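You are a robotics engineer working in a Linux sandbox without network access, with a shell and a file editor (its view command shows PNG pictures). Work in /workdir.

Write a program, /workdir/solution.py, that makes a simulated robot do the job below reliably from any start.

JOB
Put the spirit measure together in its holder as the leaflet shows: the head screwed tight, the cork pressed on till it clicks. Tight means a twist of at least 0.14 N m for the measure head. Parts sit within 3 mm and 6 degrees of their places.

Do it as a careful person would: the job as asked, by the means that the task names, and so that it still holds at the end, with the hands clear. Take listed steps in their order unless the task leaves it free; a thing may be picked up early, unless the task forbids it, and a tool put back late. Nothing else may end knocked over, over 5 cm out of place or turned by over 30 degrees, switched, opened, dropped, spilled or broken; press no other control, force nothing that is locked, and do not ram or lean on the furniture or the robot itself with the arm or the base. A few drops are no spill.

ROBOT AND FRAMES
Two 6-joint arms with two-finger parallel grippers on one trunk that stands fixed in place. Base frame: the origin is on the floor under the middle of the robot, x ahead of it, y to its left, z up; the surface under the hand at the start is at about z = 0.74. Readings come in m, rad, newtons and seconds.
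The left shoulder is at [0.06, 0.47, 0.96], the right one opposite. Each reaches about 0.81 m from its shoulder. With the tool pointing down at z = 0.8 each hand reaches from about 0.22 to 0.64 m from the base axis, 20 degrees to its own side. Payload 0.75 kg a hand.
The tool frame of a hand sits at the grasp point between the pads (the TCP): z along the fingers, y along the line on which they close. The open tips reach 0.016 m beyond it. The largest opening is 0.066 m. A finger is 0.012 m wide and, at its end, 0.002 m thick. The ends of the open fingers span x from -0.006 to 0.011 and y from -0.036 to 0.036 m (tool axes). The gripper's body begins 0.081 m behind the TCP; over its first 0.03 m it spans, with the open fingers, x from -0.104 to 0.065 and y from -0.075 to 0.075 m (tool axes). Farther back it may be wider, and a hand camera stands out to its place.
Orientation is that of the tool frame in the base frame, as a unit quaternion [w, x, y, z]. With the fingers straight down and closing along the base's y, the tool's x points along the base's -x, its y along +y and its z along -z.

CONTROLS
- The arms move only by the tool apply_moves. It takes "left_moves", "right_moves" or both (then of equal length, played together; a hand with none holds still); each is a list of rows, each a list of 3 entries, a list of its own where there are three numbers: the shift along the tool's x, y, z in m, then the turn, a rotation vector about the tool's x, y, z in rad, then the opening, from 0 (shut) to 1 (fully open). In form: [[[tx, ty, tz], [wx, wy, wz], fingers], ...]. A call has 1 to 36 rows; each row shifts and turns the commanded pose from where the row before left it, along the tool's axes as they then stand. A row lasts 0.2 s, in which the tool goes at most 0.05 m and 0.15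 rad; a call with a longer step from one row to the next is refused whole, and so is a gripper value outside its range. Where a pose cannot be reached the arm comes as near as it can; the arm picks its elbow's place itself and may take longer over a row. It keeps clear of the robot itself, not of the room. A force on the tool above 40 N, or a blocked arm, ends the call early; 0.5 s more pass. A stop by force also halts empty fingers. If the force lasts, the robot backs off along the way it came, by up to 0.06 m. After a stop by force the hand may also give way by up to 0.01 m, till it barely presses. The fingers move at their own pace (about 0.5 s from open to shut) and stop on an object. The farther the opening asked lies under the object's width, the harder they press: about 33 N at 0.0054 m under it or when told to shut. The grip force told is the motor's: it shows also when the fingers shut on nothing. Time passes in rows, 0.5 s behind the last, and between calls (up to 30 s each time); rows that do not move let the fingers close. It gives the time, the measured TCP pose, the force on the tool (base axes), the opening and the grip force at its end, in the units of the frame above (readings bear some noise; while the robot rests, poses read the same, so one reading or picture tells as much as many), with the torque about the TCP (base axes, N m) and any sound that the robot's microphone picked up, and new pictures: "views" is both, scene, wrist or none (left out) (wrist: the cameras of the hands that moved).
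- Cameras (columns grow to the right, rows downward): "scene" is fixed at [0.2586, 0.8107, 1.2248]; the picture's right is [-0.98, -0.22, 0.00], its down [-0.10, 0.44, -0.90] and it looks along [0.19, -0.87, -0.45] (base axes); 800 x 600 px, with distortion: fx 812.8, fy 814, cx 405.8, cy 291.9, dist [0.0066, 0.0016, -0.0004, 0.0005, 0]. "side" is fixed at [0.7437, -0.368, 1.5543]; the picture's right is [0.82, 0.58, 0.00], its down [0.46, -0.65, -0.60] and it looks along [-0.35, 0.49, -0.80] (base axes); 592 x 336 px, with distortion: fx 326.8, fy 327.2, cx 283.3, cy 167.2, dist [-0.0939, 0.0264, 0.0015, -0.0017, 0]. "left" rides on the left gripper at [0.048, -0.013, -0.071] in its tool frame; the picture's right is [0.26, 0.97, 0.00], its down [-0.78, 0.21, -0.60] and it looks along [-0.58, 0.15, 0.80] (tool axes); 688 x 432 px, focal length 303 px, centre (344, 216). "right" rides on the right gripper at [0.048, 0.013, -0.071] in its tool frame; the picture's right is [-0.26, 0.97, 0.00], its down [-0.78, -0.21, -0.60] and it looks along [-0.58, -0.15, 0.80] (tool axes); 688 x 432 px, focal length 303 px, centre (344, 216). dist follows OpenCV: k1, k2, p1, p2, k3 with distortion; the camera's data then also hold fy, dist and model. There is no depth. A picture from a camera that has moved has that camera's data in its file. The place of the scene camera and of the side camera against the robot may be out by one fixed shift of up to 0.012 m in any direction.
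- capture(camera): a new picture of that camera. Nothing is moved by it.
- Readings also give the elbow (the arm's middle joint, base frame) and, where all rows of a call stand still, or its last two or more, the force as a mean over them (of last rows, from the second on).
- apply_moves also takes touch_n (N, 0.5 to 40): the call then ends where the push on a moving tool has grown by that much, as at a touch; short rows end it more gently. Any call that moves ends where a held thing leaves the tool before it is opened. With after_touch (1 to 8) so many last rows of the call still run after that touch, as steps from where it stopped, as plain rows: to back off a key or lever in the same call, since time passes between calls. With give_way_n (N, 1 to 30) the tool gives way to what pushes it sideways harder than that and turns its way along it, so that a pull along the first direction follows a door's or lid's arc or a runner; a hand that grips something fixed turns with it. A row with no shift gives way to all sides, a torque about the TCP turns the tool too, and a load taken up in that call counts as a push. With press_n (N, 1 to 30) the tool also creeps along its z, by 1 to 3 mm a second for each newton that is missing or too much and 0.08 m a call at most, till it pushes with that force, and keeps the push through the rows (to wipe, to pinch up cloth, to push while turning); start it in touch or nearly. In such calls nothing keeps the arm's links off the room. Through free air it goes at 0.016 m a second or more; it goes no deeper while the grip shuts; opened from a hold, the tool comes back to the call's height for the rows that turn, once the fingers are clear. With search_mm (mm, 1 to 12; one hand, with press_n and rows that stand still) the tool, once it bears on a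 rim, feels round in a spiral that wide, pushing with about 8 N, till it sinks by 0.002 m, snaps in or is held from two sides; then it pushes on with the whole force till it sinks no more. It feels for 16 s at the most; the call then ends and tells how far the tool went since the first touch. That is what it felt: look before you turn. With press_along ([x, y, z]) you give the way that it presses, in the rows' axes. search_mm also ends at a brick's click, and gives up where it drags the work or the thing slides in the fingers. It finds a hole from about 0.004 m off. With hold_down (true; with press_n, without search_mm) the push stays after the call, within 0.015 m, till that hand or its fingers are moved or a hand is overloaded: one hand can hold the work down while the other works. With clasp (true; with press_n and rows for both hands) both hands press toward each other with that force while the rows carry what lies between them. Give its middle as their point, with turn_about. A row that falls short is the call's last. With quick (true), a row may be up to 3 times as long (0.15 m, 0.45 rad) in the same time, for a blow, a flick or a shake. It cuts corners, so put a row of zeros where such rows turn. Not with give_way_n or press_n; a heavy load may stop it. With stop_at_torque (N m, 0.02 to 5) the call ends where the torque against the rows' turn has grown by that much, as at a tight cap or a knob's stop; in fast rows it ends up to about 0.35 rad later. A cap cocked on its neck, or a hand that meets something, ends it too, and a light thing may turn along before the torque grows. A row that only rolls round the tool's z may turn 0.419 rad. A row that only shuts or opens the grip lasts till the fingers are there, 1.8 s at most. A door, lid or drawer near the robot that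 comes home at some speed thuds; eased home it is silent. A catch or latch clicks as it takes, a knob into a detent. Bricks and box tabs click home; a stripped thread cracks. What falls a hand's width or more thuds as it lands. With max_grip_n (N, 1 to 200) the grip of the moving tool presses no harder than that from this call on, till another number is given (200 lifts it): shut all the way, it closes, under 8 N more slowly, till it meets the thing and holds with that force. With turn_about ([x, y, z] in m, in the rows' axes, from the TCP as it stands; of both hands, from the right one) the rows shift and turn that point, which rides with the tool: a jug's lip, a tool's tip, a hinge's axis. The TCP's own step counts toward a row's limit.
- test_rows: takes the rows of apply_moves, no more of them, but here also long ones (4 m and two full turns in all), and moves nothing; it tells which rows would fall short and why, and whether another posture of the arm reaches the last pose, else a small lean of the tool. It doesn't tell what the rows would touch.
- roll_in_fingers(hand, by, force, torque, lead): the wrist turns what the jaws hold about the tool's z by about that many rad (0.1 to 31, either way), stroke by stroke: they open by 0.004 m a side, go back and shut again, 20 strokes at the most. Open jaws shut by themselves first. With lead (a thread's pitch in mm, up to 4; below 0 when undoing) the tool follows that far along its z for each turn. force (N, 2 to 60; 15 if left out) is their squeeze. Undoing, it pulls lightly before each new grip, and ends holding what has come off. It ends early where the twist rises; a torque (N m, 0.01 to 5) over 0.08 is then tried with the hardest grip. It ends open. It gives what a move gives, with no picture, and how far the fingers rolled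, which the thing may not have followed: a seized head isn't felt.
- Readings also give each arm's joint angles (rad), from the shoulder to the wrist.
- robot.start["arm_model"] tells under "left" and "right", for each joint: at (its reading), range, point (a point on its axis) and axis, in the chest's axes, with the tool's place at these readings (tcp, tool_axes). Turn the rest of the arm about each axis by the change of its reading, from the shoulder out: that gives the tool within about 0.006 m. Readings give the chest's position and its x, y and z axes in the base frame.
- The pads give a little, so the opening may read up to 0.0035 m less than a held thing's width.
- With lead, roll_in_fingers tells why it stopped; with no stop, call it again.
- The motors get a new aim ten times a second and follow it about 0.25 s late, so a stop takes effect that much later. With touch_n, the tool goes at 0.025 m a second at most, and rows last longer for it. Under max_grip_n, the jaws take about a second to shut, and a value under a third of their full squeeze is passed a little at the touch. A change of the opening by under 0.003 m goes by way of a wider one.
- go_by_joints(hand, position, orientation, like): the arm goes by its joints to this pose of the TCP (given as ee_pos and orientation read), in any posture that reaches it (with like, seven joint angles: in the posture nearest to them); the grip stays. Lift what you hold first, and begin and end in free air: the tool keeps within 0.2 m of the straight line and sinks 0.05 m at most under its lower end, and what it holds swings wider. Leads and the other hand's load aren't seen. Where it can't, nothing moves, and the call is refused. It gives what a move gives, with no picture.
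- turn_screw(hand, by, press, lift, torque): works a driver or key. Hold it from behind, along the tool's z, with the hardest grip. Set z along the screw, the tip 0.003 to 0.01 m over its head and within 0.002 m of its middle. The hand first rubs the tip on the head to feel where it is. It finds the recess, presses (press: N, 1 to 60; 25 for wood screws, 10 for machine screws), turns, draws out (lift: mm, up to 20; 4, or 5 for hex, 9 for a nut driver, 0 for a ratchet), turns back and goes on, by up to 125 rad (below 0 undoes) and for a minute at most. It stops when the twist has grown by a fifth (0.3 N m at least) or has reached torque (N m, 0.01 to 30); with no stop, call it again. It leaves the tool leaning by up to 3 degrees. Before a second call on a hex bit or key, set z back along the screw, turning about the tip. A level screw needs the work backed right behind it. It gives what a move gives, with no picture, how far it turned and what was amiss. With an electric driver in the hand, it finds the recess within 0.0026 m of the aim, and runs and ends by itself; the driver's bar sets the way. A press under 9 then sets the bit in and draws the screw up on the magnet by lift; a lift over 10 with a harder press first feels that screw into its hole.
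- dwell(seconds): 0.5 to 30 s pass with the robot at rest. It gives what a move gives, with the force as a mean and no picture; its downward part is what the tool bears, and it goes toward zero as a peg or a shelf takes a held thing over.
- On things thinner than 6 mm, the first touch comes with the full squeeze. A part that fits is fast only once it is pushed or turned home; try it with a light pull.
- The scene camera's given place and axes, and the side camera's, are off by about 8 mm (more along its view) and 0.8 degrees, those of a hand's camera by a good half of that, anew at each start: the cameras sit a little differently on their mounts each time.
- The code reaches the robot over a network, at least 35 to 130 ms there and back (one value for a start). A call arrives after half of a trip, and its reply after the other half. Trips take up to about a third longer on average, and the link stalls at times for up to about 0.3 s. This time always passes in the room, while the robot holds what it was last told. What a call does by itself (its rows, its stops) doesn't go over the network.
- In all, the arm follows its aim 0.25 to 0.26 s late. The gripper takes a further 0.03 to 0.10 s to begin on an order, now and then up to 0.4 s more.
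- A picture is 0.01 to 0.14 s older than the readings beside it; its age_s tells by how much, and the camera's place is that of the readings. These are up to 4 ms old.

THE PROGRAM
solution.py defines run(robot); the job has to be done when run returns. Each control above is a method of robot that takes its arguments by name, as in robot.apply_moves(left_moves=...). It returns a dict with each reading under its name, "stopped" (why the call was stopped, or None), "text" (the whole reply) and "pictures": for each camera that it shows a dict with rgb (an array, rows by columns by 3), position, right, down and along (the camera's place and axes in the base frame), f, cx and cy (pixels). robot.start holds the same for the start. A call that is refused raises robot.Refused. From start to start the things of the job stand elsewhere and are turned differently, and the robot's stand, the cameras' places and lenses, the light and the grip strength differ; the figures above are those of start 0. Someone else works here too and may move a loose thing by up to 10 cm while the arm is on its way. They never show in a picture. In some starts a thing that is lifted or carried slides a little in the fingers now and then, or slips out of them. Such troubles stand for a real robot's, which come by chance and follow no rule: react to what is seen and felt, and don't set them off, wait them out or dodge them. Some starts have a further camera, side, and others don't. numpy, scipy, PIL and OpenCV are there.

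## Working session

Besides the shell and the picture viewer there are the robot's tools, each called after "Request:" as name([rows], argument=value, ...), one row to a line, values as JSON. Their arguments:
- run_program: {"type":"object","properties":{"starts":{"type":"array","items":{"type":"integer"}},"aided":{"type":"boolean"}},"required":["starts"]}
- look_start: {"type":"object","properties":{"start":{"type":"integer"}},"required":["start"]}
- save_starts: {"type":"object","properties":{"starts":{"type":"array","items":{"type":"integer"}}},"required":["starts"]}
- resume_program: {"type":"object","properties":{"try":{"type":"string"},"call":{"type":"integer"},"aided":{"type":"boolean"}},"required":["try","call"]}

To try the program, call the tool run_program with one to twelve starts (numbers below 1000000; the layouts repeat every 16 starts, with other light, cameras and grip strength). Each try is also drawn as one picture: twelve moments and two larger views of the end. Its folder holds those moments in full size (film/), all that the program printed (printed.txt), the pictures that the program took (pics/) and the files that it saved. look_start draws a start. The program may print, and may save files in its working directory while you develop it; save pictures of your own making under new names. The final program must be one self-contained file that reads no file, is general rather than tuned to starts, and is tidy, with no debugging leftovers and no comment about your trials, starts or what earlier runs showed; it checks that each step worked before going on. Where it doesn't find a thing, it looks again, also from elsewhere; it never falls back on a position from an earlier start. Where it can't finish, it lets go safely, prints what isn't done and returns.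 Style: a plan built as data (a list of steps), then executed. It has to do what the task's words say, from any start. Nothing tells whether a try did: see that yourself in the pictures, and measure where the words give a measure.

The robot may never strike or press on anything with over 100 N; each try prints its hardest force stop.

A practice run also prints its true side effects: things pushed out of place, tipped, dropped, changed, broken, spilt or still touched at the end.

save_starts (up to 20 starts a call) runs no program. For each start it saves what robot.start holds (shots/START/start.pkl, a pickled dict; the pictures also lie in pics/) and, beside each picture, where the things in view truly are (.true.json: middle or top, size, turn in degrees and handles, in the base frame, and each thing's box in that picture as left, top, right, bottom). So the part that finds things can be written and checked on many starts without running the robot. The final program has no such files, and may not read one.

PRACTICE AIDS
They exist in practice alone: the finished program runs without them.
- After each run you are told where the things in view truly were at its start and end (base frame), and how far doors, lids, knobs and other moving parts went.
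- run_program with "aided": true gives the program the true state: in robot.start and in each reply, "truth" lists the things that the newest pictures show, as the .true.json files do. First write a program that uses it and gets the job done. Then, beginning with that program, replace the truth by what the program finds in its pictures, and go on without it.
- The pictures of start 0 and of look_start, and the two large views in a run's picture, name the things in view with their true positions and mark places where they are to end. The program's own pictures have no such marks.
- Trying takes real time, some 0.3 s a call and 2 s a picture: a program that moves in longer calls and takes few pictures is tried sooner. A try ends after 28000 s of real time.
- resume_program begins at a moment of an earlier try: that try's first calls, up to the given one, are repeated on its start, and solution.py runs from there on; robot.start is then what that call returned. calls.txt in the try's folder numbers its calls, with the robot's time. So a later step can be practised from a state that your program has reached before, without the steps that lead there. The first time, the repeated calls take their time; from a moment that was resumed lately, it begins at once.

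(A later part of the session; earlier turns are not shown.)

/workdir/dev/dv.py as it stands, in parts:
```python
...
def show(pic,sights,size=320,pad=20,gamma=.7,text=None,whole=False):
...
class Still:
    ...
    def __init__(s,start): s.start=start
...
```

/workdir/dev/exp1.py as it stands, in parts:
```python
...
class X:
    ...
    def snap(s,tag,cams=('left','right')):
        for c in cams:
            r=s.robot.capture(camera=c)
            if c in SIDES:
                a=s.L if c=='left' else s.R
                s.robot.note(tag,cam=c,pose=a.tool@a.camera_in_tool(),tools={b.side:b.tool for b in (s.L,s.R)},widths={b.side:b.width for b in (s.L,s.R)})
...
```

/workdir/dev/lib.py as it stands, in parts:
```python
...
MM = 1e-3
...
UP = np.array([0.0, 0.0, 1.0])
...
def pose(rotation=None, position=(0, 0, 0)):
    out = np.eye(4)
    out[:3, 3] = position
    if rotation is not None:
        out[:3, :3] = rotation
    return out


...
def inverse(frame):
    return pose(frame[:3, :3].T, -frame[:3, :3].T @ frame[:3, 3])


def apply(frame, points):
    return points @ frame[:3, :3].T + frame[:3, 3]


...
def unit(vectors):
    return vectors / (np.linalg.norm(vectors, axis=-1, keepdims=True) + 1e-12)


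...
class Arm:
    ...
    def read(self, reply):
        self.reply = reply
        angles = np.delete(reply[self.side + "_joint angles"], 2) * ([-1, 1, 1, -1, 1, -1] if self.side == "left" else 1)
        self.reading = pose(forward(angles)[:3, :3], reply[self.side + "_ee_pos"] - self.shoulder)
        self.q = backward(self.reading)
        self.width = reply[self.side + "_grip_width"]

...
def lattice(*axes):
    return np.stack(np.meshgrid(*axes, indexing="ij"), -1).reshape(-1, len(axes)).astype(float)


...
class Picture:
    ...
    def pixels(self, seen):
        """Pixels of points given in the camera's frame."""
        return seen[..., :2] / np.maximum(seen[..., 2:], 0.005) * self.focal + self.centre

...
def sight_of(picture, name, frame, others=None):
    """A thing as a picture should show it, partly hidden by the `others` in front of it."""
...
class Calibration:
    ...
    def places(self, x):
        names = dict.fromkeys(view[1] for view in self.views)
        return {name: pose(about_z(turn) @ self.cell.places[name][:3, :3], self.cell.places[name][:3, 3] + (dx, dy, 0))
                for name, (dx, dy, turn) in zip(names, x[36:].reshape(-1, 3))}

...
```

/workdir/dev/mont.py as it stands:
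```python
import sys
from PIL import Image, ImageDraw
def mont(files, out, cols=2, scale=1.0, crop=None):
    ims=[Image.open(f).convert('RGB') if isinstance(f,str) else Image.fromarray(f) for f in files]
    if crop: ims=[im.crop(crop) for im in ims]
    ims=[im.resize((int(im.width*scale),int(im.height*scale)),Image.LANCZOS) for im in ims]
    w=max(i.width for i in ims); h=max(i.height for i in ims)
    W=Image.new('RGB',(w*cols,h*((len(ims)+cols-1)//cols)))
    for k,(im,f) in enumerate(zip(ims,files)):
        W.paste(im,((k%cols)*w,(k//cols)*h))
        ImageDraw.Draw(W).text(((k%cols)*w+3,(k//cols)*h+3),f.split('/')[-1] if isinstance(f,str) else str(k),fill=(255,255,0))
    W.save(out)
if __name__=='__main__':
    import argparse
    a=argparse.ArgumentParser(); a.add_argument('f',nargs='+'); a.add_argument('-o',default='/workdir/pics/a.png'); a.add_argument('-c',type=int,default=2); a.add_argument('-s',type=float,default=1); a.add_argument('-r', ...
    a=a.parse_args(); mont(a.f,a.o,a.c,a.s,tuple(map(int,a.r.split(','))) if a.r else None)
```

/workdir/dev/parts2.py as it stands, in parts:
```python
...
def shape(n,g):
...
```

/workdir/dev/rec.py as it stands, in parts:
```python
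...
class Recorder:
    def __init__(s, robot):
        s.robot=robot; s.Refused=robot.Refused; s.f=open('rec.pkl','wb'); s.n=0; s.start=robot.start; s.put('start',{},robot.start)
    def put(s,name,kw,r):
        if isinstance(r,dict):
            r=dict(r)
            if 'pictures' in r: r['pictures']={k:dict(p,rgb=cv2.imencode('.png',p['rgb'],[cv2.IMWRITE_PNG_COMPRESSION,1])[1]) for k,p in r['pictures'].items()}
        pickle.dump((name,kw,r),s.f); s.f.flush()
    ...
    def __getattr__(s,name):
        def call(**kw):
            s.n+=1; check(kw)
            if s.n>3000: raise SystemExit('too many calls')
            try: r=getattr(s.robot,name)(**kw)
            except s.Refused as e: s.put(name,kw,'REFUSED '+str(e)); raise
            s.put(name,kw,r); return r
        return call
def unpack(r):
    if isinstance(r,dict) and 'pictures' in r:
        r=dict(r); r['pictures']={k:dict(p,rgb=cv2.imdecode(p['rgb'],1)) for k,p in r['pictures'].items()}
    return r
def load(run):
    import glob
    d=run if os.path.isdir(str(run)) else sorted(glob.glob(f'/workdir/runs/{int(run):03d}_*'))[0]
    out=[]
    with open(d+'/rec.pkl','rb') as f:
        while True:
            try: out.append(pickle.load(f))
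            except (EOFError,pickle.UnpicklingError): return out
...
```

```bash
cd /workdir; ls -d runs/02*; for d in runs/020_*; do echo $d; ls $d | tr '\n' ' '; echo; grep -E '^(TRIAL|PART|R |SEATED|STOP|LOST|CHECK)' $d/log.txt | sed -E 's/ +/ /g; s/\[ /[/g' | cut -c1-230; done; free -m; df -h /workdir | tail -1
```

```text
runs/020_start0
runs/020_start10
runs/020_start2
runs/020_start5
runs/020_start0
R_body.pkl R_plunger.pkl R_seal.pkl R_spring.pkl keep log.txt pics printed.txt rec.pkl solution.py 
CHECK step 1 call 51 t 105.1 cpu 33
PART body left tilt 0.09 width 0.0171 mouth 12 release 0
R stopped in row 4 (left hand): it sank and bears again, or is held from two sides; the commanded pose is now the measured one ["left joints allow a turn about the tool's z of: [2.967, -2.967]", 'the left tool went since the first
TRIAL S 4 calls 1 t 5 end [2.8 -0.6 -1.8 -7.9 7.8] seen True [1.3 -0.1 -1.5 -0.7 1.6] w 0.0171
SEATED [0.6 -0.5 -1.7]
CHECK step 2 call 84 t 149.1 cpu 37
PART spring left tilt 0.84 width 0.0109 mouth 48 release 42
TRIAL S 0 calls 24 t 20 end [-0.6 0.2 47.6 -30.1 6.1] seen True [-3. 0.5 45.9 80.3 0.6] w 0.0109
TRIAL S 0 calls 24 t 20 end [-1.3 -0.3 51.6 5.7 0.1] seen True [1. -0.9 46.2 117.9 -0.2] w 0.0109
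TRIAL S 1 calls 24 t 20 end [1.3 -0. 51.8 33.1 46.5] seen False [1.6 -0.1 51.8 33.1 46.5] w 0.0109
R None ["left joints allow a turn about the tool's z of: [5.061, -0.873]", 'the left tool went since the first touch: [0.0071, 0.0005, -0.0035]']
TRIAL S 2 calls 1 t 18 end [9. -0.2 43.9 2.8 -11.9] seen True [5.6 3.1 44.9 -115.4 -20.6] w 0.0109
SEATED None
CHECK step 3 call 228 t 303.8 cpu 42
PART plunger right tilt 0.74 width 0.0106 mouth 39 release 15
TRIAL S 0 calls 24 t 20 end [1.5 -0.3 39.7 -14.5 -23.2] seen True [4.9 -0.6 40.7 -28.5 -22.5] w 0.0106
TRIAL S 0 calls 5 t 4 end [0.1 -1.4 34.1 -5.1 -5.8] seen True [-1.4 -2.2 34.3 78.4 47.4] w 0.0106
TRIAL S 1 calls 3 t 2 end [-1.8 -2.3 34.8 71.5 55.8] seen True [-1.3 -1.9 35.1 50.5 41.5] w 0.0106
R stopped in row 4 (right hand): it sank and bears again, or is held from two sides; the commanded pose is now the measured one ["right joints allow a turn about the tool's z of: [2.443, -3.665]", 'the right tool went since the fi
TRIAL S 2 calls 1 t 8 end [6. 4.2 25.7 -52.4 -57.7] seen True [6.1 5.3 25.9 -134.3 -108.6] w 0.0106
SEATED [-0.4 0.1 -0.5]
CHECK step 4 call 326 t 403.7 cpu 47
PART seal right tilt 0.72 width 0.04 mouth 48 release 15.5
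TRIAL S 0 calls 9 t 8 end [-0.2 -0.5 43.9 16.6 10. ] seen True [-0.5 -0.6 44.2 18.3 5.3] w 0.04
TRIAL S 0 calls 3 t 3 end [0.2 -1.6 41.5 -32.2 -32.6] seen True [0.4 -0.7 42.6 73.5 32.8] w 0.04
TRIAL S 1 calls 23 t 19 end [0.2 0.1 42.7 47.5 21.2] seen True [-0.6 -1.4 43.6 120.6 85.9] w 0.04
R stopped in row 4 (right hand): it sank and bears again, or is held from two sides; the commanded pose is now the measured one ["right joints allow a turn about the tool's z of: [1.745, -4.189]", 'the right tool went since the fi
TRIAL S 2 calls 1 t 6 end [1.8 -1.2 41.8 -22.7 -53. ] seen True [3.5 6.8 53.2 179.2 119.9] w 0.04
STOP right None ['right hand out of reach, approached as far as the arm can: row 4 (row 4: joint 6 at its end (1 is at the shoulder); short by 0.006 m and 0.07 rad)']
STOP right None ['right hand out of reach, approached as far as the arm can: row 1 (row 1: joint 6 at its end (1 is at the shoulder); short by 0.007 m and 0.105 rad)']
STOP right None ['right hand out of reach, approached as far as the arm can: row 1 (row 1: joint 6 at its end (1 is at the shoulder); short by 0.036 m and 0.017 rad)']
STOP right None ['right hand out of reach, approached as far as the arm can: row 1 (row 1: joint 6 at its end (1 is at the shoulder); short by 0.032 m and 0.017 rad)']
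STOP right None ['right hand out of reach, approached as far as the arm can: row 1 (row 1: joint 6 at its end (1 is at the shoulder); short by 0.034 m and 0.017 rad)']
STOP right None ['right hand out of reach, approached as far as the arm can: row 1 (row 1: joint 6 at its end (1 is at the shoulder); short by 0.033 m and 0.017 rad)']
runs/020_start10
R_body.pkl R_plunger.pkl R_seal.pkl R_spring.pkl keep log.txt pics printed.txt rec.pkl solution.py 
CHECK step 1 call 51 t 101.0 cpu 30
PART body right tilt 0.73 width 0.0172 mouth 12 release 0
R None ["right joints allow a turn about the tool's z of: [1.571, -4.363]", 'the right tool went since the first touch: [0.0018, 0.0004, -0.0042]']
TRIAL S 4 calls 1 t 19 end [6.4 9.9 7.6 -38.6 -66.4] seen True [3.1 11.7 9. -9.8 -102. ] w 0.0172
R None ["right joints allow a turn about the tool's z of: [1.745, -4.363]", 'the right tool went since the first touch: [-0.0014, 0.0027, -0.002]']
TRIAL S 4 calls 1 t 19 end [6. 11.5 9. -44.7 -40.5] seen True [2.7 10.2 10.2 -6.6 -35.4] w 0.0172
SEATED [-0.6 -2.3 -2.1]
CHECK step 2 call 98 t 193.5 cpu 36
PART spring right tilt 0.47 width 0.0112 mouth 48 release 42
TRIAL S 0 calls 11 t 9 end [0.5 0.4 42.9 -12.7 -25.4] seen True [-1.9 -0.7 43.6 82.7 74.1] w 0.0112
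TRIAL S 0 calls 13 t 11 end [0.3 0.3 41.6 -19.2 -17. ] seen True [1. 0. 42. 66.9 70. ] w 0.0112
TRIAL S 1 calls 5 t 4 end [-2. -2.5 43.5 61.6 92.6] seen True [-1. -1.6 42.8 72.4 104.9] w 0.0112
R stopped in row 4 (right hand): it sank and bears again, or is held from two sides; the commanded pose is now the measured one ["right joints allow a turn about the tool's z of: [2.967, -2.967]", 'the right tool went since the fi
TRIAL S 2 calls 1 t 14 end [13.5 1.2 43.8 -34.2 -40.7] seen True [11.7 2. 41.4 -32.1 -39.5] w 0.0112
SEATED None
CHECK step 3 call 193 t 297.1 cpu 42
PART plunger right tilt 0.59 width 0.0104 mouth 39 release 15
TRIAL S 0 calls 24 t 20 end [-0.1 -0.8 42. -22.4 -23. ] seen True [1.9 -1.7 41.3 15.1 17.2] w 0.0104
TRIAL S 0 calls 24 t 20 end [-0.5 -0.6 40.3 -26.5 -8.8] seen True [0.2 -1.8 41.4 -31.5 -14.6] w 0.0104
TRIAL S 1 calls 8 t 7 end [-5.1 -2.9 31.8 61.1 67.9] seen True [-6.6 -2.5 32.7 70.1 55.8] w 0.0104
R stopped in row 4 (right hand): it sank and bears again, or is held from two sides; the commanded pose is now the measured one ["right joints allow a turn about the tool's z of: [2.618, -3.316]", 'the right tool went since the fi
TRIAL S 2 calls 1 t 12 end [5.6 2.6 12.7 -40.3 -11.1] seen True [1.3 -3. 16.5 59.5 64.3] w 0.0104
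SEATED [-1.6 -1.6 0.9]
CHECK step 4 call 313 t 421.4 cpu 49
PART seal right tilt 0.48 width 0.04 mouth 48 release 15.5
TRIAL S 0 calls 6 t 5 end [-0.1 0.1 43.5 0.6 -2.1] seen True [2.2 1.5 47.2 -201.6 -212.5] w 0.0404
STOP right None ['right hand out of reach, approached as far as the arm can: row 1 (row 1: the arm is stretched; short by 0.04 m and 0.0 rad)']
STOP right None ['right hand out of reach, approached as far as the arm can: row 2 (row 2: joint 2 at its end (1 is at the shoulder); short by 0.043 m and 0.0 rad)']
STOP right None ['right hand out of reach, approached as far as the arm can: row 1 (row 1: joint 2 at its end (1 is at the shoulder); short by 0.043 m and 0.0 rad)']
STOP right None ['right hand out of reach, approached as far as the arm can: row 1 (row 1: joint 2 at its end (1 is at the shoulder); short by 0.042 m and 0.0 rad)']
STOP right None ['right hand out of reach, approached as far as the arm can: row 1 (row 1: joint 2 at its end (1 is at the shoulder); short by 0.042 m and 0.0 rad)']
STOP right None ['right hand out of reach, approached as far as the arm can: row 1 (row 1: joint 2 at its end (1 is at the shoulder); short by 0.041 m and 0.0 rad)']
STOP right None ['right hand out of reach, approached as far as the arm can: row 1 (row 1: joint 2 at its end (1 is at the shoulder); short by 0.041 m and 0.0 rad)']
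STOP right None ['right hand out of reach, approached as far as the arm can: row 1 (row 1: joint 2 at its end (1 is at the shoulder); short by 0.043 m and 0.0 rad)']
TRIAL S 0 calls 6 t 15 end [-36.2 -41.3 43.7 -9.7 -7.9] seen True [-35.8 -40.9 53.1 -0.2 -4.2] w 0.04
STOP right None ['right hand out of reach, approached as far as the arm can: row 1 (row 1: joint 2 at its end (1 is at the shoulder); short by 0.041 m and 0.0 rad)']
STOP right None ['right hand out of reach, approached as far as the arm can: row 1 (row 1: joint 2 at its end (1 is at the shoulder); short by 0.031 m and 0.0 rad)']
STOP right None ['right hand out of reach, approached as far as the arm can: row 1 (row 1: joint 2 at its end (1 is at the shoulder); short by 0.043 m and 0.0 rad)']
STOP right None ['right hand out of reach, approached as far as the arm can: row 10 (row 10: joint 2 at its end (1 is at the shoulder); short by 0.039 m and 0.0 rad)']
TRIAL S 1 calls 0 t 0 end [-184.6 1436.3 9. -164.9 -640.8] seen True [-1.7545e+09 1.4427e+10 -3.1065e+08 -3.2160e+02 -7.3440e+02] w 0.04
STOP right None ['right hand out of reach, approached as far as the arm can: row 3 (row 3: joint 2 at its end (1 is at the shoulder); short by 0.004 m and 0.0 rad)']
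STOP right None ['right hand out of reach, approached as far as the arm can: row 3 (row 3: joint 2 at its end (1 is at the shoulder); short by 0.004 m and 0.0 rad)']
STOP right None ['right hand out of reach, approached as far as the arm can: row 3 (row 3: joint 2 at its end (1 is at the shoulder); short by 0.005 m and 0.0 rad)']
STOP right None ['right hand out of reach, approached as far as the arm can: row 3 (row 3: joint 2 at its end (1 is at the shoulder); short by 0.004 m and 0.0 rad)']
STOP right None ['right hand out of reach, approached as far as the arm can: row 3 (row 3: joint 2 at its end (1 is at the shoulder); short by 0.005 m and 0.0 rad)']
runs/020_start2
R_body.pkl R_plunger.pkl R_seal.pkl R_spring.pkl keep log.txt pics printed.txt rec.pkl solution.py 
CHECK step 1 call 50 t 98.9 cpu 30
PART body left tilt 0.61 width 0.0174 mouth 12 release 0
R stopped in row 4 (left hand): it sank and bears again, or is held from two sides; the commanded pose is now the measured one ["left joints allow a turn about the tool's z of: [3.84, -2.269]", 'the left tool went since the first 
TRIAL S 4 calls 1 t 5 end [3. -3.6 -0.7 -24. 9.5] seen True [-0.2 -1.5 -0. 26.3 -12.9] w 0.0174
SEATED [-0.7 -0.1 -0.5]
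CHECK step 2 call 81 t 138.8 cpu 33
PART spring right tilt 0.37 width 0.0112 mouth 48 release 42
TRIAL S 0 calls 2 t 2 end [0.4 -0.2 42.1 -13.7 -24.2] seen True [-2.3 -3.8 46.1 121.5 119.5] w 0.0112
TRIAL S 0 calls 14 t 11 end [-0.9 -0. 43.5 -29.4 -43.5] seen True [-3.4 -2. 45.1 32. 65.2] w 0.0112
TRIAL S 1 calls 6 t 4 end [-1.2 -1.4 43.9 50. 65.7] seen True [-2.4 -3.6 51.4 223.3 248.3] w 0.0112
R None ["right joints allow a turn about the tool's z of: [3.142, -2.967]", 'the right tool went since the first touch: [0.0005, 0.0035, 0.0004]']
TRIAL S 2 calls 1 t 20 end [3.6 5.9 42.8 -30.2 -30. ] seen True [-0.6 0. 42.6 125.9 159.6] w 0.0109
SEATED None
CHECK step 3 call 171 t 242.2 cpu 40
PART plunger right tilt 0.35 width 0.0106 mouth 39 release 15
TRIAL S 0 calls 3 t 2 end [-0.1 0.1 34.3 -2.9 6.5] seen True [-0.7 -0.8 34.8 36.8 41.5] w 0.0106
TRIAL S 0 calls 2 t 2 end [0.5 0.2 32. -7.8 4.4] seen True [-0.9 -1.3 32.3 68.8 87.8] w 0.0106
TRIAL S 1 calls 3 t 2 end [-0.7 -2.3 34.6 40.6 66.2] seen True [-1.1 -3.1 33.8 60.3 85.1] w 0.0106
R None ["right joints allow a turn about the tool's z of: [3.142, -2.793]", 'the right tool went since the first touch: [-0.0021, -0.0037, -0.0001]']
TRIAL S 2 calls 1 t 22 end [1.6 0.7 12.5 -26.7 -37.3] seen False [1.4 1.6 12.6 -26.7 -37.3] w 0.0106
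SEATED [-0.7 -0.5 0.8]
CHECK step 4 call 250 t 336.4 cpu 46
PART seal right tilt 0.48 width 0.0406 mouth 48 release 15.5
TRIAL S 0 calls 10 t 8 end [-0.2 0.2 43.8 -30.1 -37.1] seen True [-2.4 -1.4 48.4 -167.5 -298.9] w 0.0403
STOP right None ['right hand out of reach, approached as far as the arm can: row 1 (row 1: the arm is stretched; short by 0.036 m and 0.0 rad)']
STOP right None ['right hand out of reach, approached as far as the arm can: row 1 (row 1: the arm is stretched; short by 0.005 m and 0.0 rad)']
STOP right None ['right hand out of reach, approached as far as the arm can: row 1 (row 1: the arm is stretched; short by 0.018 m and 0.0 rad)']
STOP right None ['right hand out of reach, approached as far as the arm can: row 1 (row 1: the arm is stretched; short by 0.018 m and 0.0 rad)']
STOP right None ['right hand out of reach, approached as far as the arm can: row 1 (row 1: the arm is stretched; short by 0.016 m and 0.0 rad)']
STOP right None ['right hand out of reach, approached as far as the arm can: row 1 (row 1: the arm is stretched; short by 0.015 m and 0.0 rad)']
STOP right None ['right hand out of reach, approached as far as the arm can: row 1 (row 1: the arm is stretched; short by 0.015 m and 0.0 rad)']
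STOP right None ['right hand out of reach, approached as far as the arm can: row 1 (row 1: the arm is stretched; short by 0.015 m and 0.0 rad)']
STOP right None ['right hand out of reach, approached as far as the arm can: row 1 (row 1: the arm is stretched; short by 0.015 m and 0.0 rad)']
STOP right None ['right hand out of reach, approached as far as the arm can: row 1 (row 1: the arm is stretched; short by 0.014 m and 0.0 rad)']
STOP right None ['right hand out of reach, approached as far as the arm can: row 1 (row 1: the arm is stretched; short by 0.014 m and 0.0 rad)']
STOP right None ['right hand out of reach, approached as far as the arm can: row 1 (row 1: the arm is stretched; short by 0.013 m and 0.0 rad)']
STOP right None ['right hand out of reach, approached as far as the arm can: row 1 (row 1: the arm is stretched; short by 0.012 m and 0.0 rad)']
STOP right None ['right hand out of reach, approached as far as the arm can: row 1 (row 1: the arm is stretched; short by 0.011 m and 0.0 rad)']
STOP right None ['right hand out of reach, approached as far as the arm can: row 1 (row 1: the arm is stretched; short by 0.012 m and 0.0 rad)']
STOP right None ['right hand out of reach, approached as far as the arm can: row 1 (row 1: the arm is stretched; short by 0.011 m and 0.0 rad)']
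STOP right None ['right hand out of reach, approached as far as the arm can: row 1 (row 1: the arm is stretched; short by 0.011 m and 0.0 rad)']
STOP right None ['right hand out of reach, approached as far as the arm can: row 1 (row 1: the arm is stretched; short by 0.011 m and 0.0 rad)']
STOP right None ['right hand out of reach, approached as far as the arm can: row 1 (row 1: the arm is stretched; short by 0.011 m and 0.0 rad)']
STOP right None ['right hand out of reach, approached as far as the arm can: row 1 (row 1: the arm is stretched; short by 0.011 m and 0.0 rad)']
STOP right None ['right hand out of reach, approached as far as the arm can: row 1 (row 1: the arm is stretched; short by 0.011 m and 0.0 rad)']
STOP right None ['right hand out of reach, approached as far as the arm can: row 1 (row 1: the arm is stretched; short by 0.01 m and 0.0 rad)']
STOP right None ['right hand out of reach, approached as far as the arm can: row 1 (row 1: the arm is stretched; short by 0.008 m and 0.0 rad)']
STOP right None ['right hand out of reach, approached as far as the arm can: row 1 (row 1: the arm is stretched; short by 0.007 m and 0.0 rad)']
STOP right None ['right hand out of reach, approached as far as the arm can: row 1 (row 1: the arm is stretched; short by 0.008 m and 0.0 rad)']
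STOP right None ['right hand out of reach, approached as far as the arm can: row 1 (row 1: the arm is stretched; short by 0.007 m and 0.0 rad)']
TRIAL S 0 calls 24 t 55 end [-5.6 -6.9 64. -41.5 -65.3] seen True [-6.2 -6.7 64.1 -45.9 -62.1] w 0.0403
STOP right None ['right hand out of reach, approached as far as the arm can: row 1 (row 1: the arm is stretched; short by 0.033 m and 0.0 rad)']
STOP right None ['right hand out of reach, approached as far as the arm can: row 1 (row 1: joint 2, 5 at its end (1 is at the shoulder); short by 0.027 m and 0.0 rad)']
STOP right None ['right hand out of reach, approached as far as the arm can: row 1 (row 1: joint 2 at its end (1 is at the shoulder); short by 0.033 m and 0.0 rad)']
STOP right None ['right hand out of reach, approached as far as the arm can: row 1 (row 1: joint 2 at its end (1 is at the shoulder); short by 0.035 m and 0.0 rad)']
STOP right None ['right hand out of reach, approached as far as the arm can: row 1 (row 1: joint 2 at its end (1 is at the shoulder); short by 0.035 m and 0.0 rad)']
STOP right None ['right hand out of reach, approached as far as the arm can: row 1 (row 1: joint 2 at its end (1 is at the shoulder); short by 0.035 m and 0.0 rad)']
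STOP right None ['right hand out of reach, approached as far as the arm can: row 1 (row 1: joint 2 at its end (1 is at the shoulder); short by 0.035 m and 0.0 rad)']
STOP right None ['right hand out of reach, approached as far as the arm can: row 1 (row 1: joint 2 at its end (1 is at the shoulder); short by 0.035 m and 0.0 rad)']
STOP right None ['right hand out of reach, approached as far as the arm can: row 1 (row 1: joint 2 at its end (1 is at the shoulder); short by 0.035 m and 0.0 rad)']
STOP right None ['right hand out of reach, approached as far as the arm can: row 1 (row 1: joint 2 at its end (1 is at the shoulder); short by 0.037 m and 0.0 rad)']
STOP right None ['right hand out of reach, approached as far as the arm can: row 1 (row 1: joint 2 at its end (1 is at the shoulder); short by 0.034 m and 0.0 rad)']
STOP right None ['right hand out of reach, approached as far as the arm can: row 1 (row 1: joint 2 at its end (1 is at the shoulder); short by 0.037 m and 0.0 rad)']
STOP right None ['right hand out of reach, approached as far as the arm can: row 1 (row 1: joint 2 at its end (1 is at the shoulder); short by 0.037 m and 0.0 rad)']
STOP right None ['right hand out of reach, approached as far as the arm can: row 1 (row 1: joint 2 at its end (1 is at the shoulder); short by 0.035 m and 0.0 rad)']
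STOP right None ['right hand out of reach, approached as far as the arm can: row 1 (row 1: joint 2 at its end (1 is at the shoulder); short by 0.036 m and 0.0 rad)']
STOP right None ['right hand out of reach, approached as far as the arm can: row 1 (row 1: joint 2 at its end (1 is at the shoulder); short by 0.036 m and 0.0 rad)']
STOP right None ['right hand out of reach, approached as far as the arm can: row 1 (row 1: joint 2 at its end (1 is at the shoulder); short by 0.035 m and 0.0 rad)']
STOP right None ['right hand out of reach, approached as far as the arm can: row 1 (row 1: joint 2 at its end (1 is at the shoulder); short by 0.036 m and 0.0 rad)']
STOP right None ['right hand out of reach, approached as far as the arm can: row 1 (row 1: joint 2 at its end (1 is at the shoulder); short by 0.037 m and 0.0 rad)']
STOP right None ['right hand out of reach, approached as far as the arm can: row 1 (row 1: joint 2 at its end (1 is at the shoulder); short by 0.036 m and 0.0 rad)']
STOP right None ['right hand out of reach, approached as far as the arm can: row 1 (row 1: joint 2 at its end (1 is at the shoulder); short by 0.036 m and 0.0 rad)']
STOP right None ['right hand out of reach, approached as far as the arm can: row 1 (row 1: joint 2 at its end (1 is at the shoulder); short by 0.035 m and 0.0 rad)']
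STOP right None ['right hand out of reach, approached as far as the arm can: row 1 (row 1: joint 2 at its end (1 is at the shoulder); short by 0.035 m and 0.0 rad)']
STOP right None ['right hand out of reach, approached as far as the arm can: row 1 (row 1: joint 2 at its end (1 is at the shoulder); short by 0.035 m and 0.0 rad)']
STOP right None ['right hand out of reach, approached as far as the arm can: row 1 (row 1: joint 2 at its end (1 is at the shoulder); short by 0.035 m and 0.0 rad)']
STOP right None ['right hand out of reach, approached as far as the arm can: row 1 (row 1: joint 2 at its end (1 is at the shoulder); short by 0.036 m and 0.0 rad)']
STOP right None ['right hand out of reach, approached as far as the arm can: row 1 (row 1: joint 2 at its end (1 is at the shoulder); short by 0.036 m and 0.0 rad)']
TRIAL S 1 calls 24 t 55 end [-60.3 -70.1 61.8 -49. -141.1] seen True [-64. -71.1 77.9 -72.5 -356.2] w 0.0398
STOP right None ['right hand out of reach, approached as far as the arm can: row 1 (row 1: joint 2 at its end (1 is at the shoulder); short by 0.039 m and 0.0 rad)']
STOP right None ['right hand out of reach, approached as far as the arm can: row 2 (row 2: joint 2 at its end (1 is at the shoulder); short by 0.013 m and 0.122 rad)']
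STOP right None ['right hand out of reach, approached as far as the arm can: row 2 (row 2: joint 2, 5 at its end (1 is at the shoulder); short by 0.009 m and 0.087 rad)']
STOP right None ['right hand out of reach, approached as far as the arm can: row 9 (row 9: joint 2, 5 at its end (1 is at the shoulder); short by 0.009 m and 0.017 rad)']
STOP right None ['right hand out of reach, approached as far as the arm can: row 1 (row 1: joint 2, 5 at its end (1 is at the shoulder); short by 0.013 m and 0.105 rad)']
STOP right None ['right hand out of reach, approached as far as the arm can: row 1 (row 1: joint 2, 5 at its end (1 is at the shoulder); short by 0.012 m and 0.07 rad)']
STOP right None ['right hand out of reach, approached as far as the arm can: row 2 (row 2: joint 2 at its end (1 is at the shoulder); short by 0.021 m and 0.087 rad)']
runs/020_start5
R_body.pkl R_plunger.pkl R_seal.pkl R_spring.pkl calls.txt film film.png keep log.txt pics printed.txt rec.pkl solution.py 
CHECK step 1 call 51 t 98.4 cpu 29
PART body left tilt 0.5 width 0.0171 mouth 12 release 0
R stopped in row 4 (left hand): it sank and bears again, or is held from two sides; the commanded pose is now the measured one ["left joints allow a turn about the tool's z of: [2.967, -2.967]", 'the left tool went since the first
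TRIAL S 4 calls 1 t 5 end [2.8 -2.2 -1.7 -10.8 3.1] seen True [1.9 -1.3 -1.5 -2.4 5. ] w 0.0171
SEATED [0.7 -1.2 -1.9]
CHECK step 2 call 84 t 144.5 cpu 33
PART spring left tilt 0.85 width 0.011 mouth 48 release 42
TRIAL S 0 calls 24 t 19 end [0.1 -0.2 45.3 -8.2 32.1] seen True [5.8 -1.2 48.5 -70.2 50.5] w 0.011
TRIAL S 0 calls 24 t 19 end [-0.4 -0.2 48.4 -21.4 41.5] seen True [-9.2 1.2 50.3 207.2 -25.6] w 0.011
TRIAL S 1 calls 23 t 18 end [-2.6 -2.4 43.1 89.9 -17.3] seen True [-2.8 -1.1 46.5 -87. 37. ] w 0.011
R stopped in row 4 (left hand): it sank and bears again, or is held from two sides; the commanded pose is now the measured one ["left joints allow a turn about the tool's z of: [4.712, -1.222]", 'the left tool went since the first
TRIAL S 2 calls 1 t 15 end [-6.1 -0.7 45. -28.8 36.9] seen True [-3.8 -0.7 47.5 25.9 9.4] w 0.011
R None ["left joints allow a turn about the tool's z of: [4.712, -1.222]", 'the left tool went since the first touch: [0.0053, -0.0009, -0.0046]']
TRIAL S 2 calls 1 t 9 end [5.1 -1. 48.4 -11.4 28. ] seen True [1. 0.7 50. -49.8 26.5] w 0.011
SEATED None
CHECK step 3 call 251 t 315.8 cpu 39
PART plunger right tilt 0.34 width 0.0106 mouth 39 release 15
TRIAL S 0 calls 1 t 1 end [0.6 1.5 32.4 -3.2 -5.5] seen True [-0. 0.9 32.8 23.8 19.2] w 0.0106
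TRIAL S 0 calls 7 t 6 end [-0.2 -0.5 34.8 1.4 5.3] seen True [-0.2 -0.3 35. -6.3 5.7] w 0.0106
TRIAL S 1 calls 4 t 3 end [-1.6 -0.4 35. 64.5 59.3] seen True [-1.9 -0.4 34.5 84.7 50. ] w 0.0106
R stopped in row 4 (right hand): it sank and bears again, or is held from two sides; the commanded pose is now the measured one ["right joints allow a turn about the tool's z of: [2.967, -3.142]", 'the right tool went since the fi
TRIAL S 2 calls 1 t 9 end [4.6 4.2 13.7 -36. -31.8] seen True [2.7 4.7 12.9 -2. -42.1] w 0.0106
SEATED None
CHECK step 4 call 327 t 396.3 cpu 45
PART seal right tilt 0.47 width 0.0403 mouth 48 release 15.5
TRIAL S 0 calls 7 t 6 end [-1.2 -0.3 43.9 -18. -12.5] seen False [-0.7 -0.5 43.9 -18. -12.5] w 0.0395
STOP right stopped in row 1 (right hand): the held thing left the tool; the commanded pose is now the measured one []
               total        used        free      shared  buff/cache   available
Mem:            3987         273        3806          13          61        3713
Swap:              0           0           0
/dev/vda        252G  4.1G   78G   6% /
```

```bash
cd /workdir; python - <<'E'
s=open('dev/rec.py').read()
s=s.replace("            if s.n>3000: raise SystemExit('too many calls')\n","            if s.n>1500 or s.far>12 or time.time()-s.t0>2700 or time.process_time()>700: raise SystemExit('dev limit')\n")
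s=s.replace("s.n=0; s.start=robot.start; s.put(","s.n=0; s.far=0; s.t0=time.time(); s.start=robot.start; s.put(")
s=s.replace("            s.put(name,kw,r); return r\n","            s.put(name,kw,r); s.far+='out of reach' in r.get('text',''); return r\n")
s=s.replace("    def __init__(s, robot):\n","    def __init__(s, robot):\n        import resource\n        try: resource.setrlimit(resource.RLIMIT_CPU,(900,900)); resource.setrlimit(resource.RLIMIT_DATA,(int(2.5e9),)*2)\n        except Exception: pass\n")
open('dev/rec.py','w').write(s)
E
cd dev; cat > v1.py <<'E'
from dv import *
import snap,sys
from PIL import Image
def sheet(ims,cols,size):
    H=max(i.shape[0] for i in ims)
    rows=[np.hstack([np.pad(i,((0,H-i.shape[0]+2),(0,size+3-i.shape[1]),(0,0))) for i in (ims+[ims[0]*0]*cols)[k:k+cols]]) for k in range(0,len(ims),cols)]
    Image.fromarray(np.vstack(rows)).save('/workdir/pics/a.png')
if __name__=='__main__':
  ims=[]; size=int(sys.argv[1]); pad=int(sys.argv[2])
  for f in sys.argv[3:]:
    D=snap.load(f); c=D['cell']; n=D['name']
    for p in D['pictures']:
        fr=D['guesses'][0] if 'guesses' in D else c.places[n]
        ims.append(show(p,[sight_of(p,n,fr,c.places)],size=size,pad=pad,text=f.split('/')[-3][9:]+' '+f.split('/')[-1][:3]))
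  sheet(ims,1500//size//2*2,size)
E
ls ../runs/020_start10/keep | head -16 | tr '\n' ' '; ls ../runs/020_start0/keep | sed -n 8,14p | tr '\n' ' '; python v1.py 245 35 ../runs/020_start10/keep/00[5789]_obs* ../runs/020_start10/keep/01[4-6]_obs*spring* ../runs/020_start0/keep/01[0-3]_obs*spring*
```

```text
001_check_1.pkl 002_sight_up_body.pkl 003_sight_up_body.pkl 004_observe_body.pkl 005_observe_body.pkl 006_observe_body.pkl 007_observe_body.pkl 008_observe_body.pkl 009_observe_body.pkl 010_observe_body.pkl 011_check_2.pkl 012_sight_up_spring.pkl 013_sight_up_spring.pkl 014_observe_spring.pkl 015_observe_spring.pkl 016_observe_spring.pkl 008_check_2.pkl 009_sight_up_spring.pkl 010_sight_up_spring.pkl 011_observe_spring.pkl 012_observe_spring.pkl 013_observe_spring.pkl 014_observe_spring.pkl 
```

View /workdir/pics/a.png

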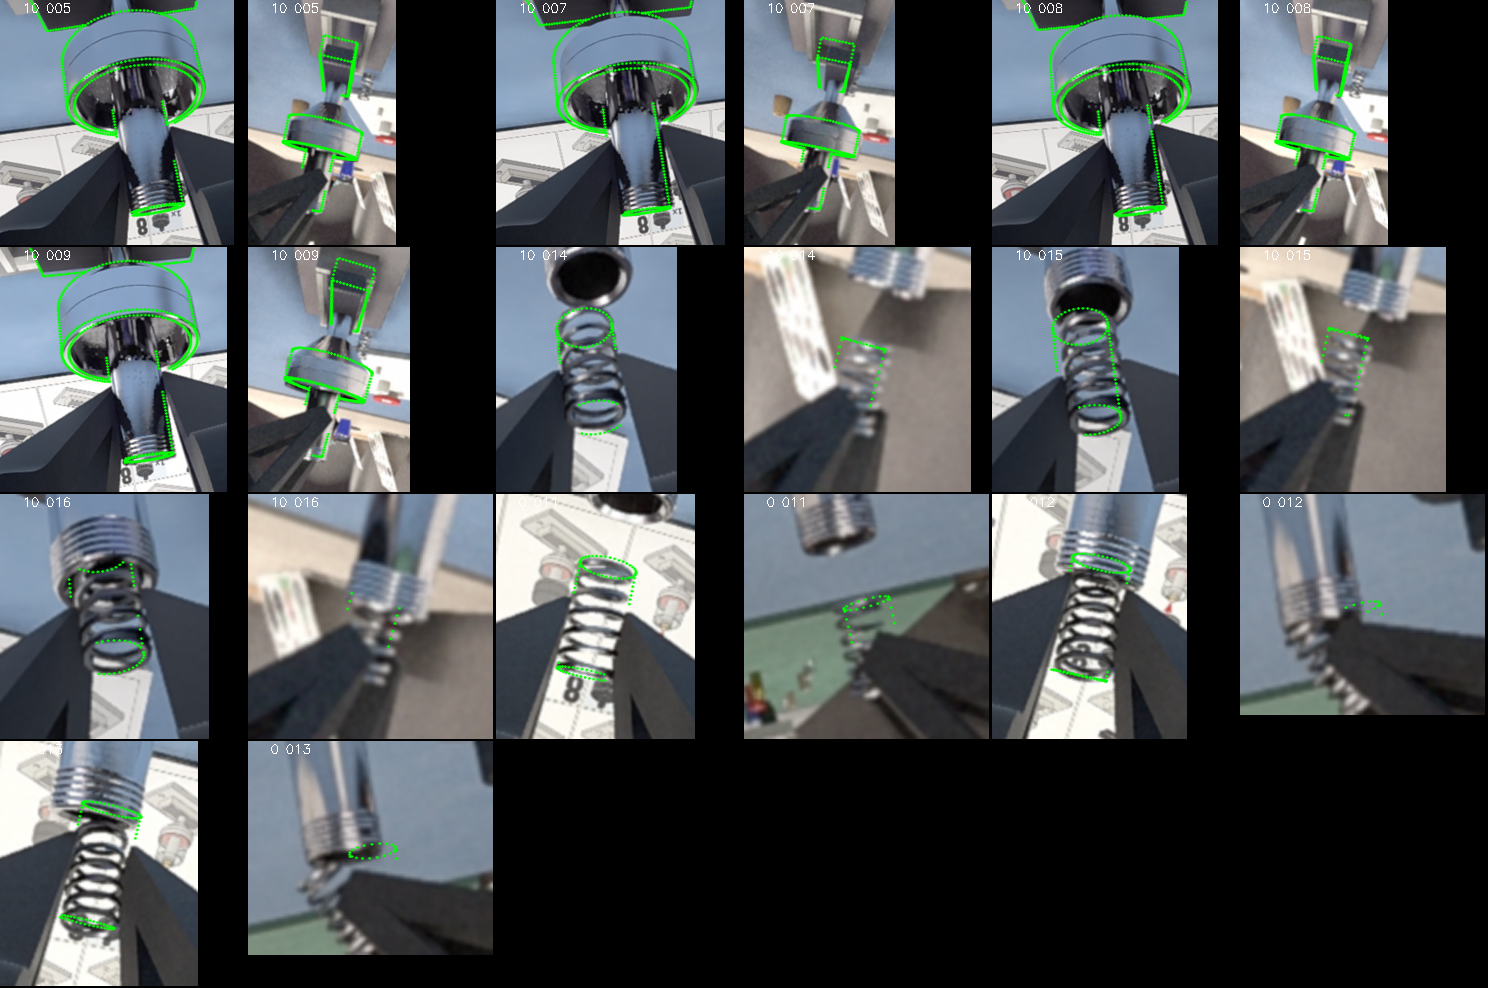

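```bash
cd /workdir/dev; cat > v2.py <<'E'
from v1 import *
ims=[]
for f in [sorted(glob.glob(f'../runs/020_start{s}/keep/*sight_up_spring*'))[-1] for s in (0,5,2,10)]:
    D=snap.load(f); c=D['cell']; p=D['pictures'][0]; fr=c.places['spring']; eye=p.pose[:3,3]
    raw=[r for n,k,r in rec.load(f.split('/keep')[0])[:D['n']+1] if n=='capture'][-1]; rgb=rec.unpack(raw)['pictures'][p.arm.side]['rgb']
    side=unit(np.cross(UP,eye-fr[:3,3])); g=lattice(np.arange(28,-6,-.08),np.arange(-10,10,.08))*MM
    P=fr[:3,3]+g[:,:1]*UP+g[:,1:]*side; u=p.pixels(apply(inverse(p.pose),P)).reshape(425,250,2).astype(np.float32)
    im=cv2.remap(rgb,u,None,cv2.INTER_CUBIC); im=(255*(im/255)**.7).astype(np.uint8)
    for z in range(0,23,2): cv2.line(im,(0,int((28-z)/.08)),(12,int((28-z)/.08)),(255,0,0))
    cv2.putText(im,f'elev {np.degrees(np.arcsin(unit(eye-fr[:3,3]-UP*.011)[2])):.0f}',(20,14),0,.45,(255,255,0)); ims.append(im)
sheet(ims,4,250)
E
python v2.py
```

```text
(no output)
```

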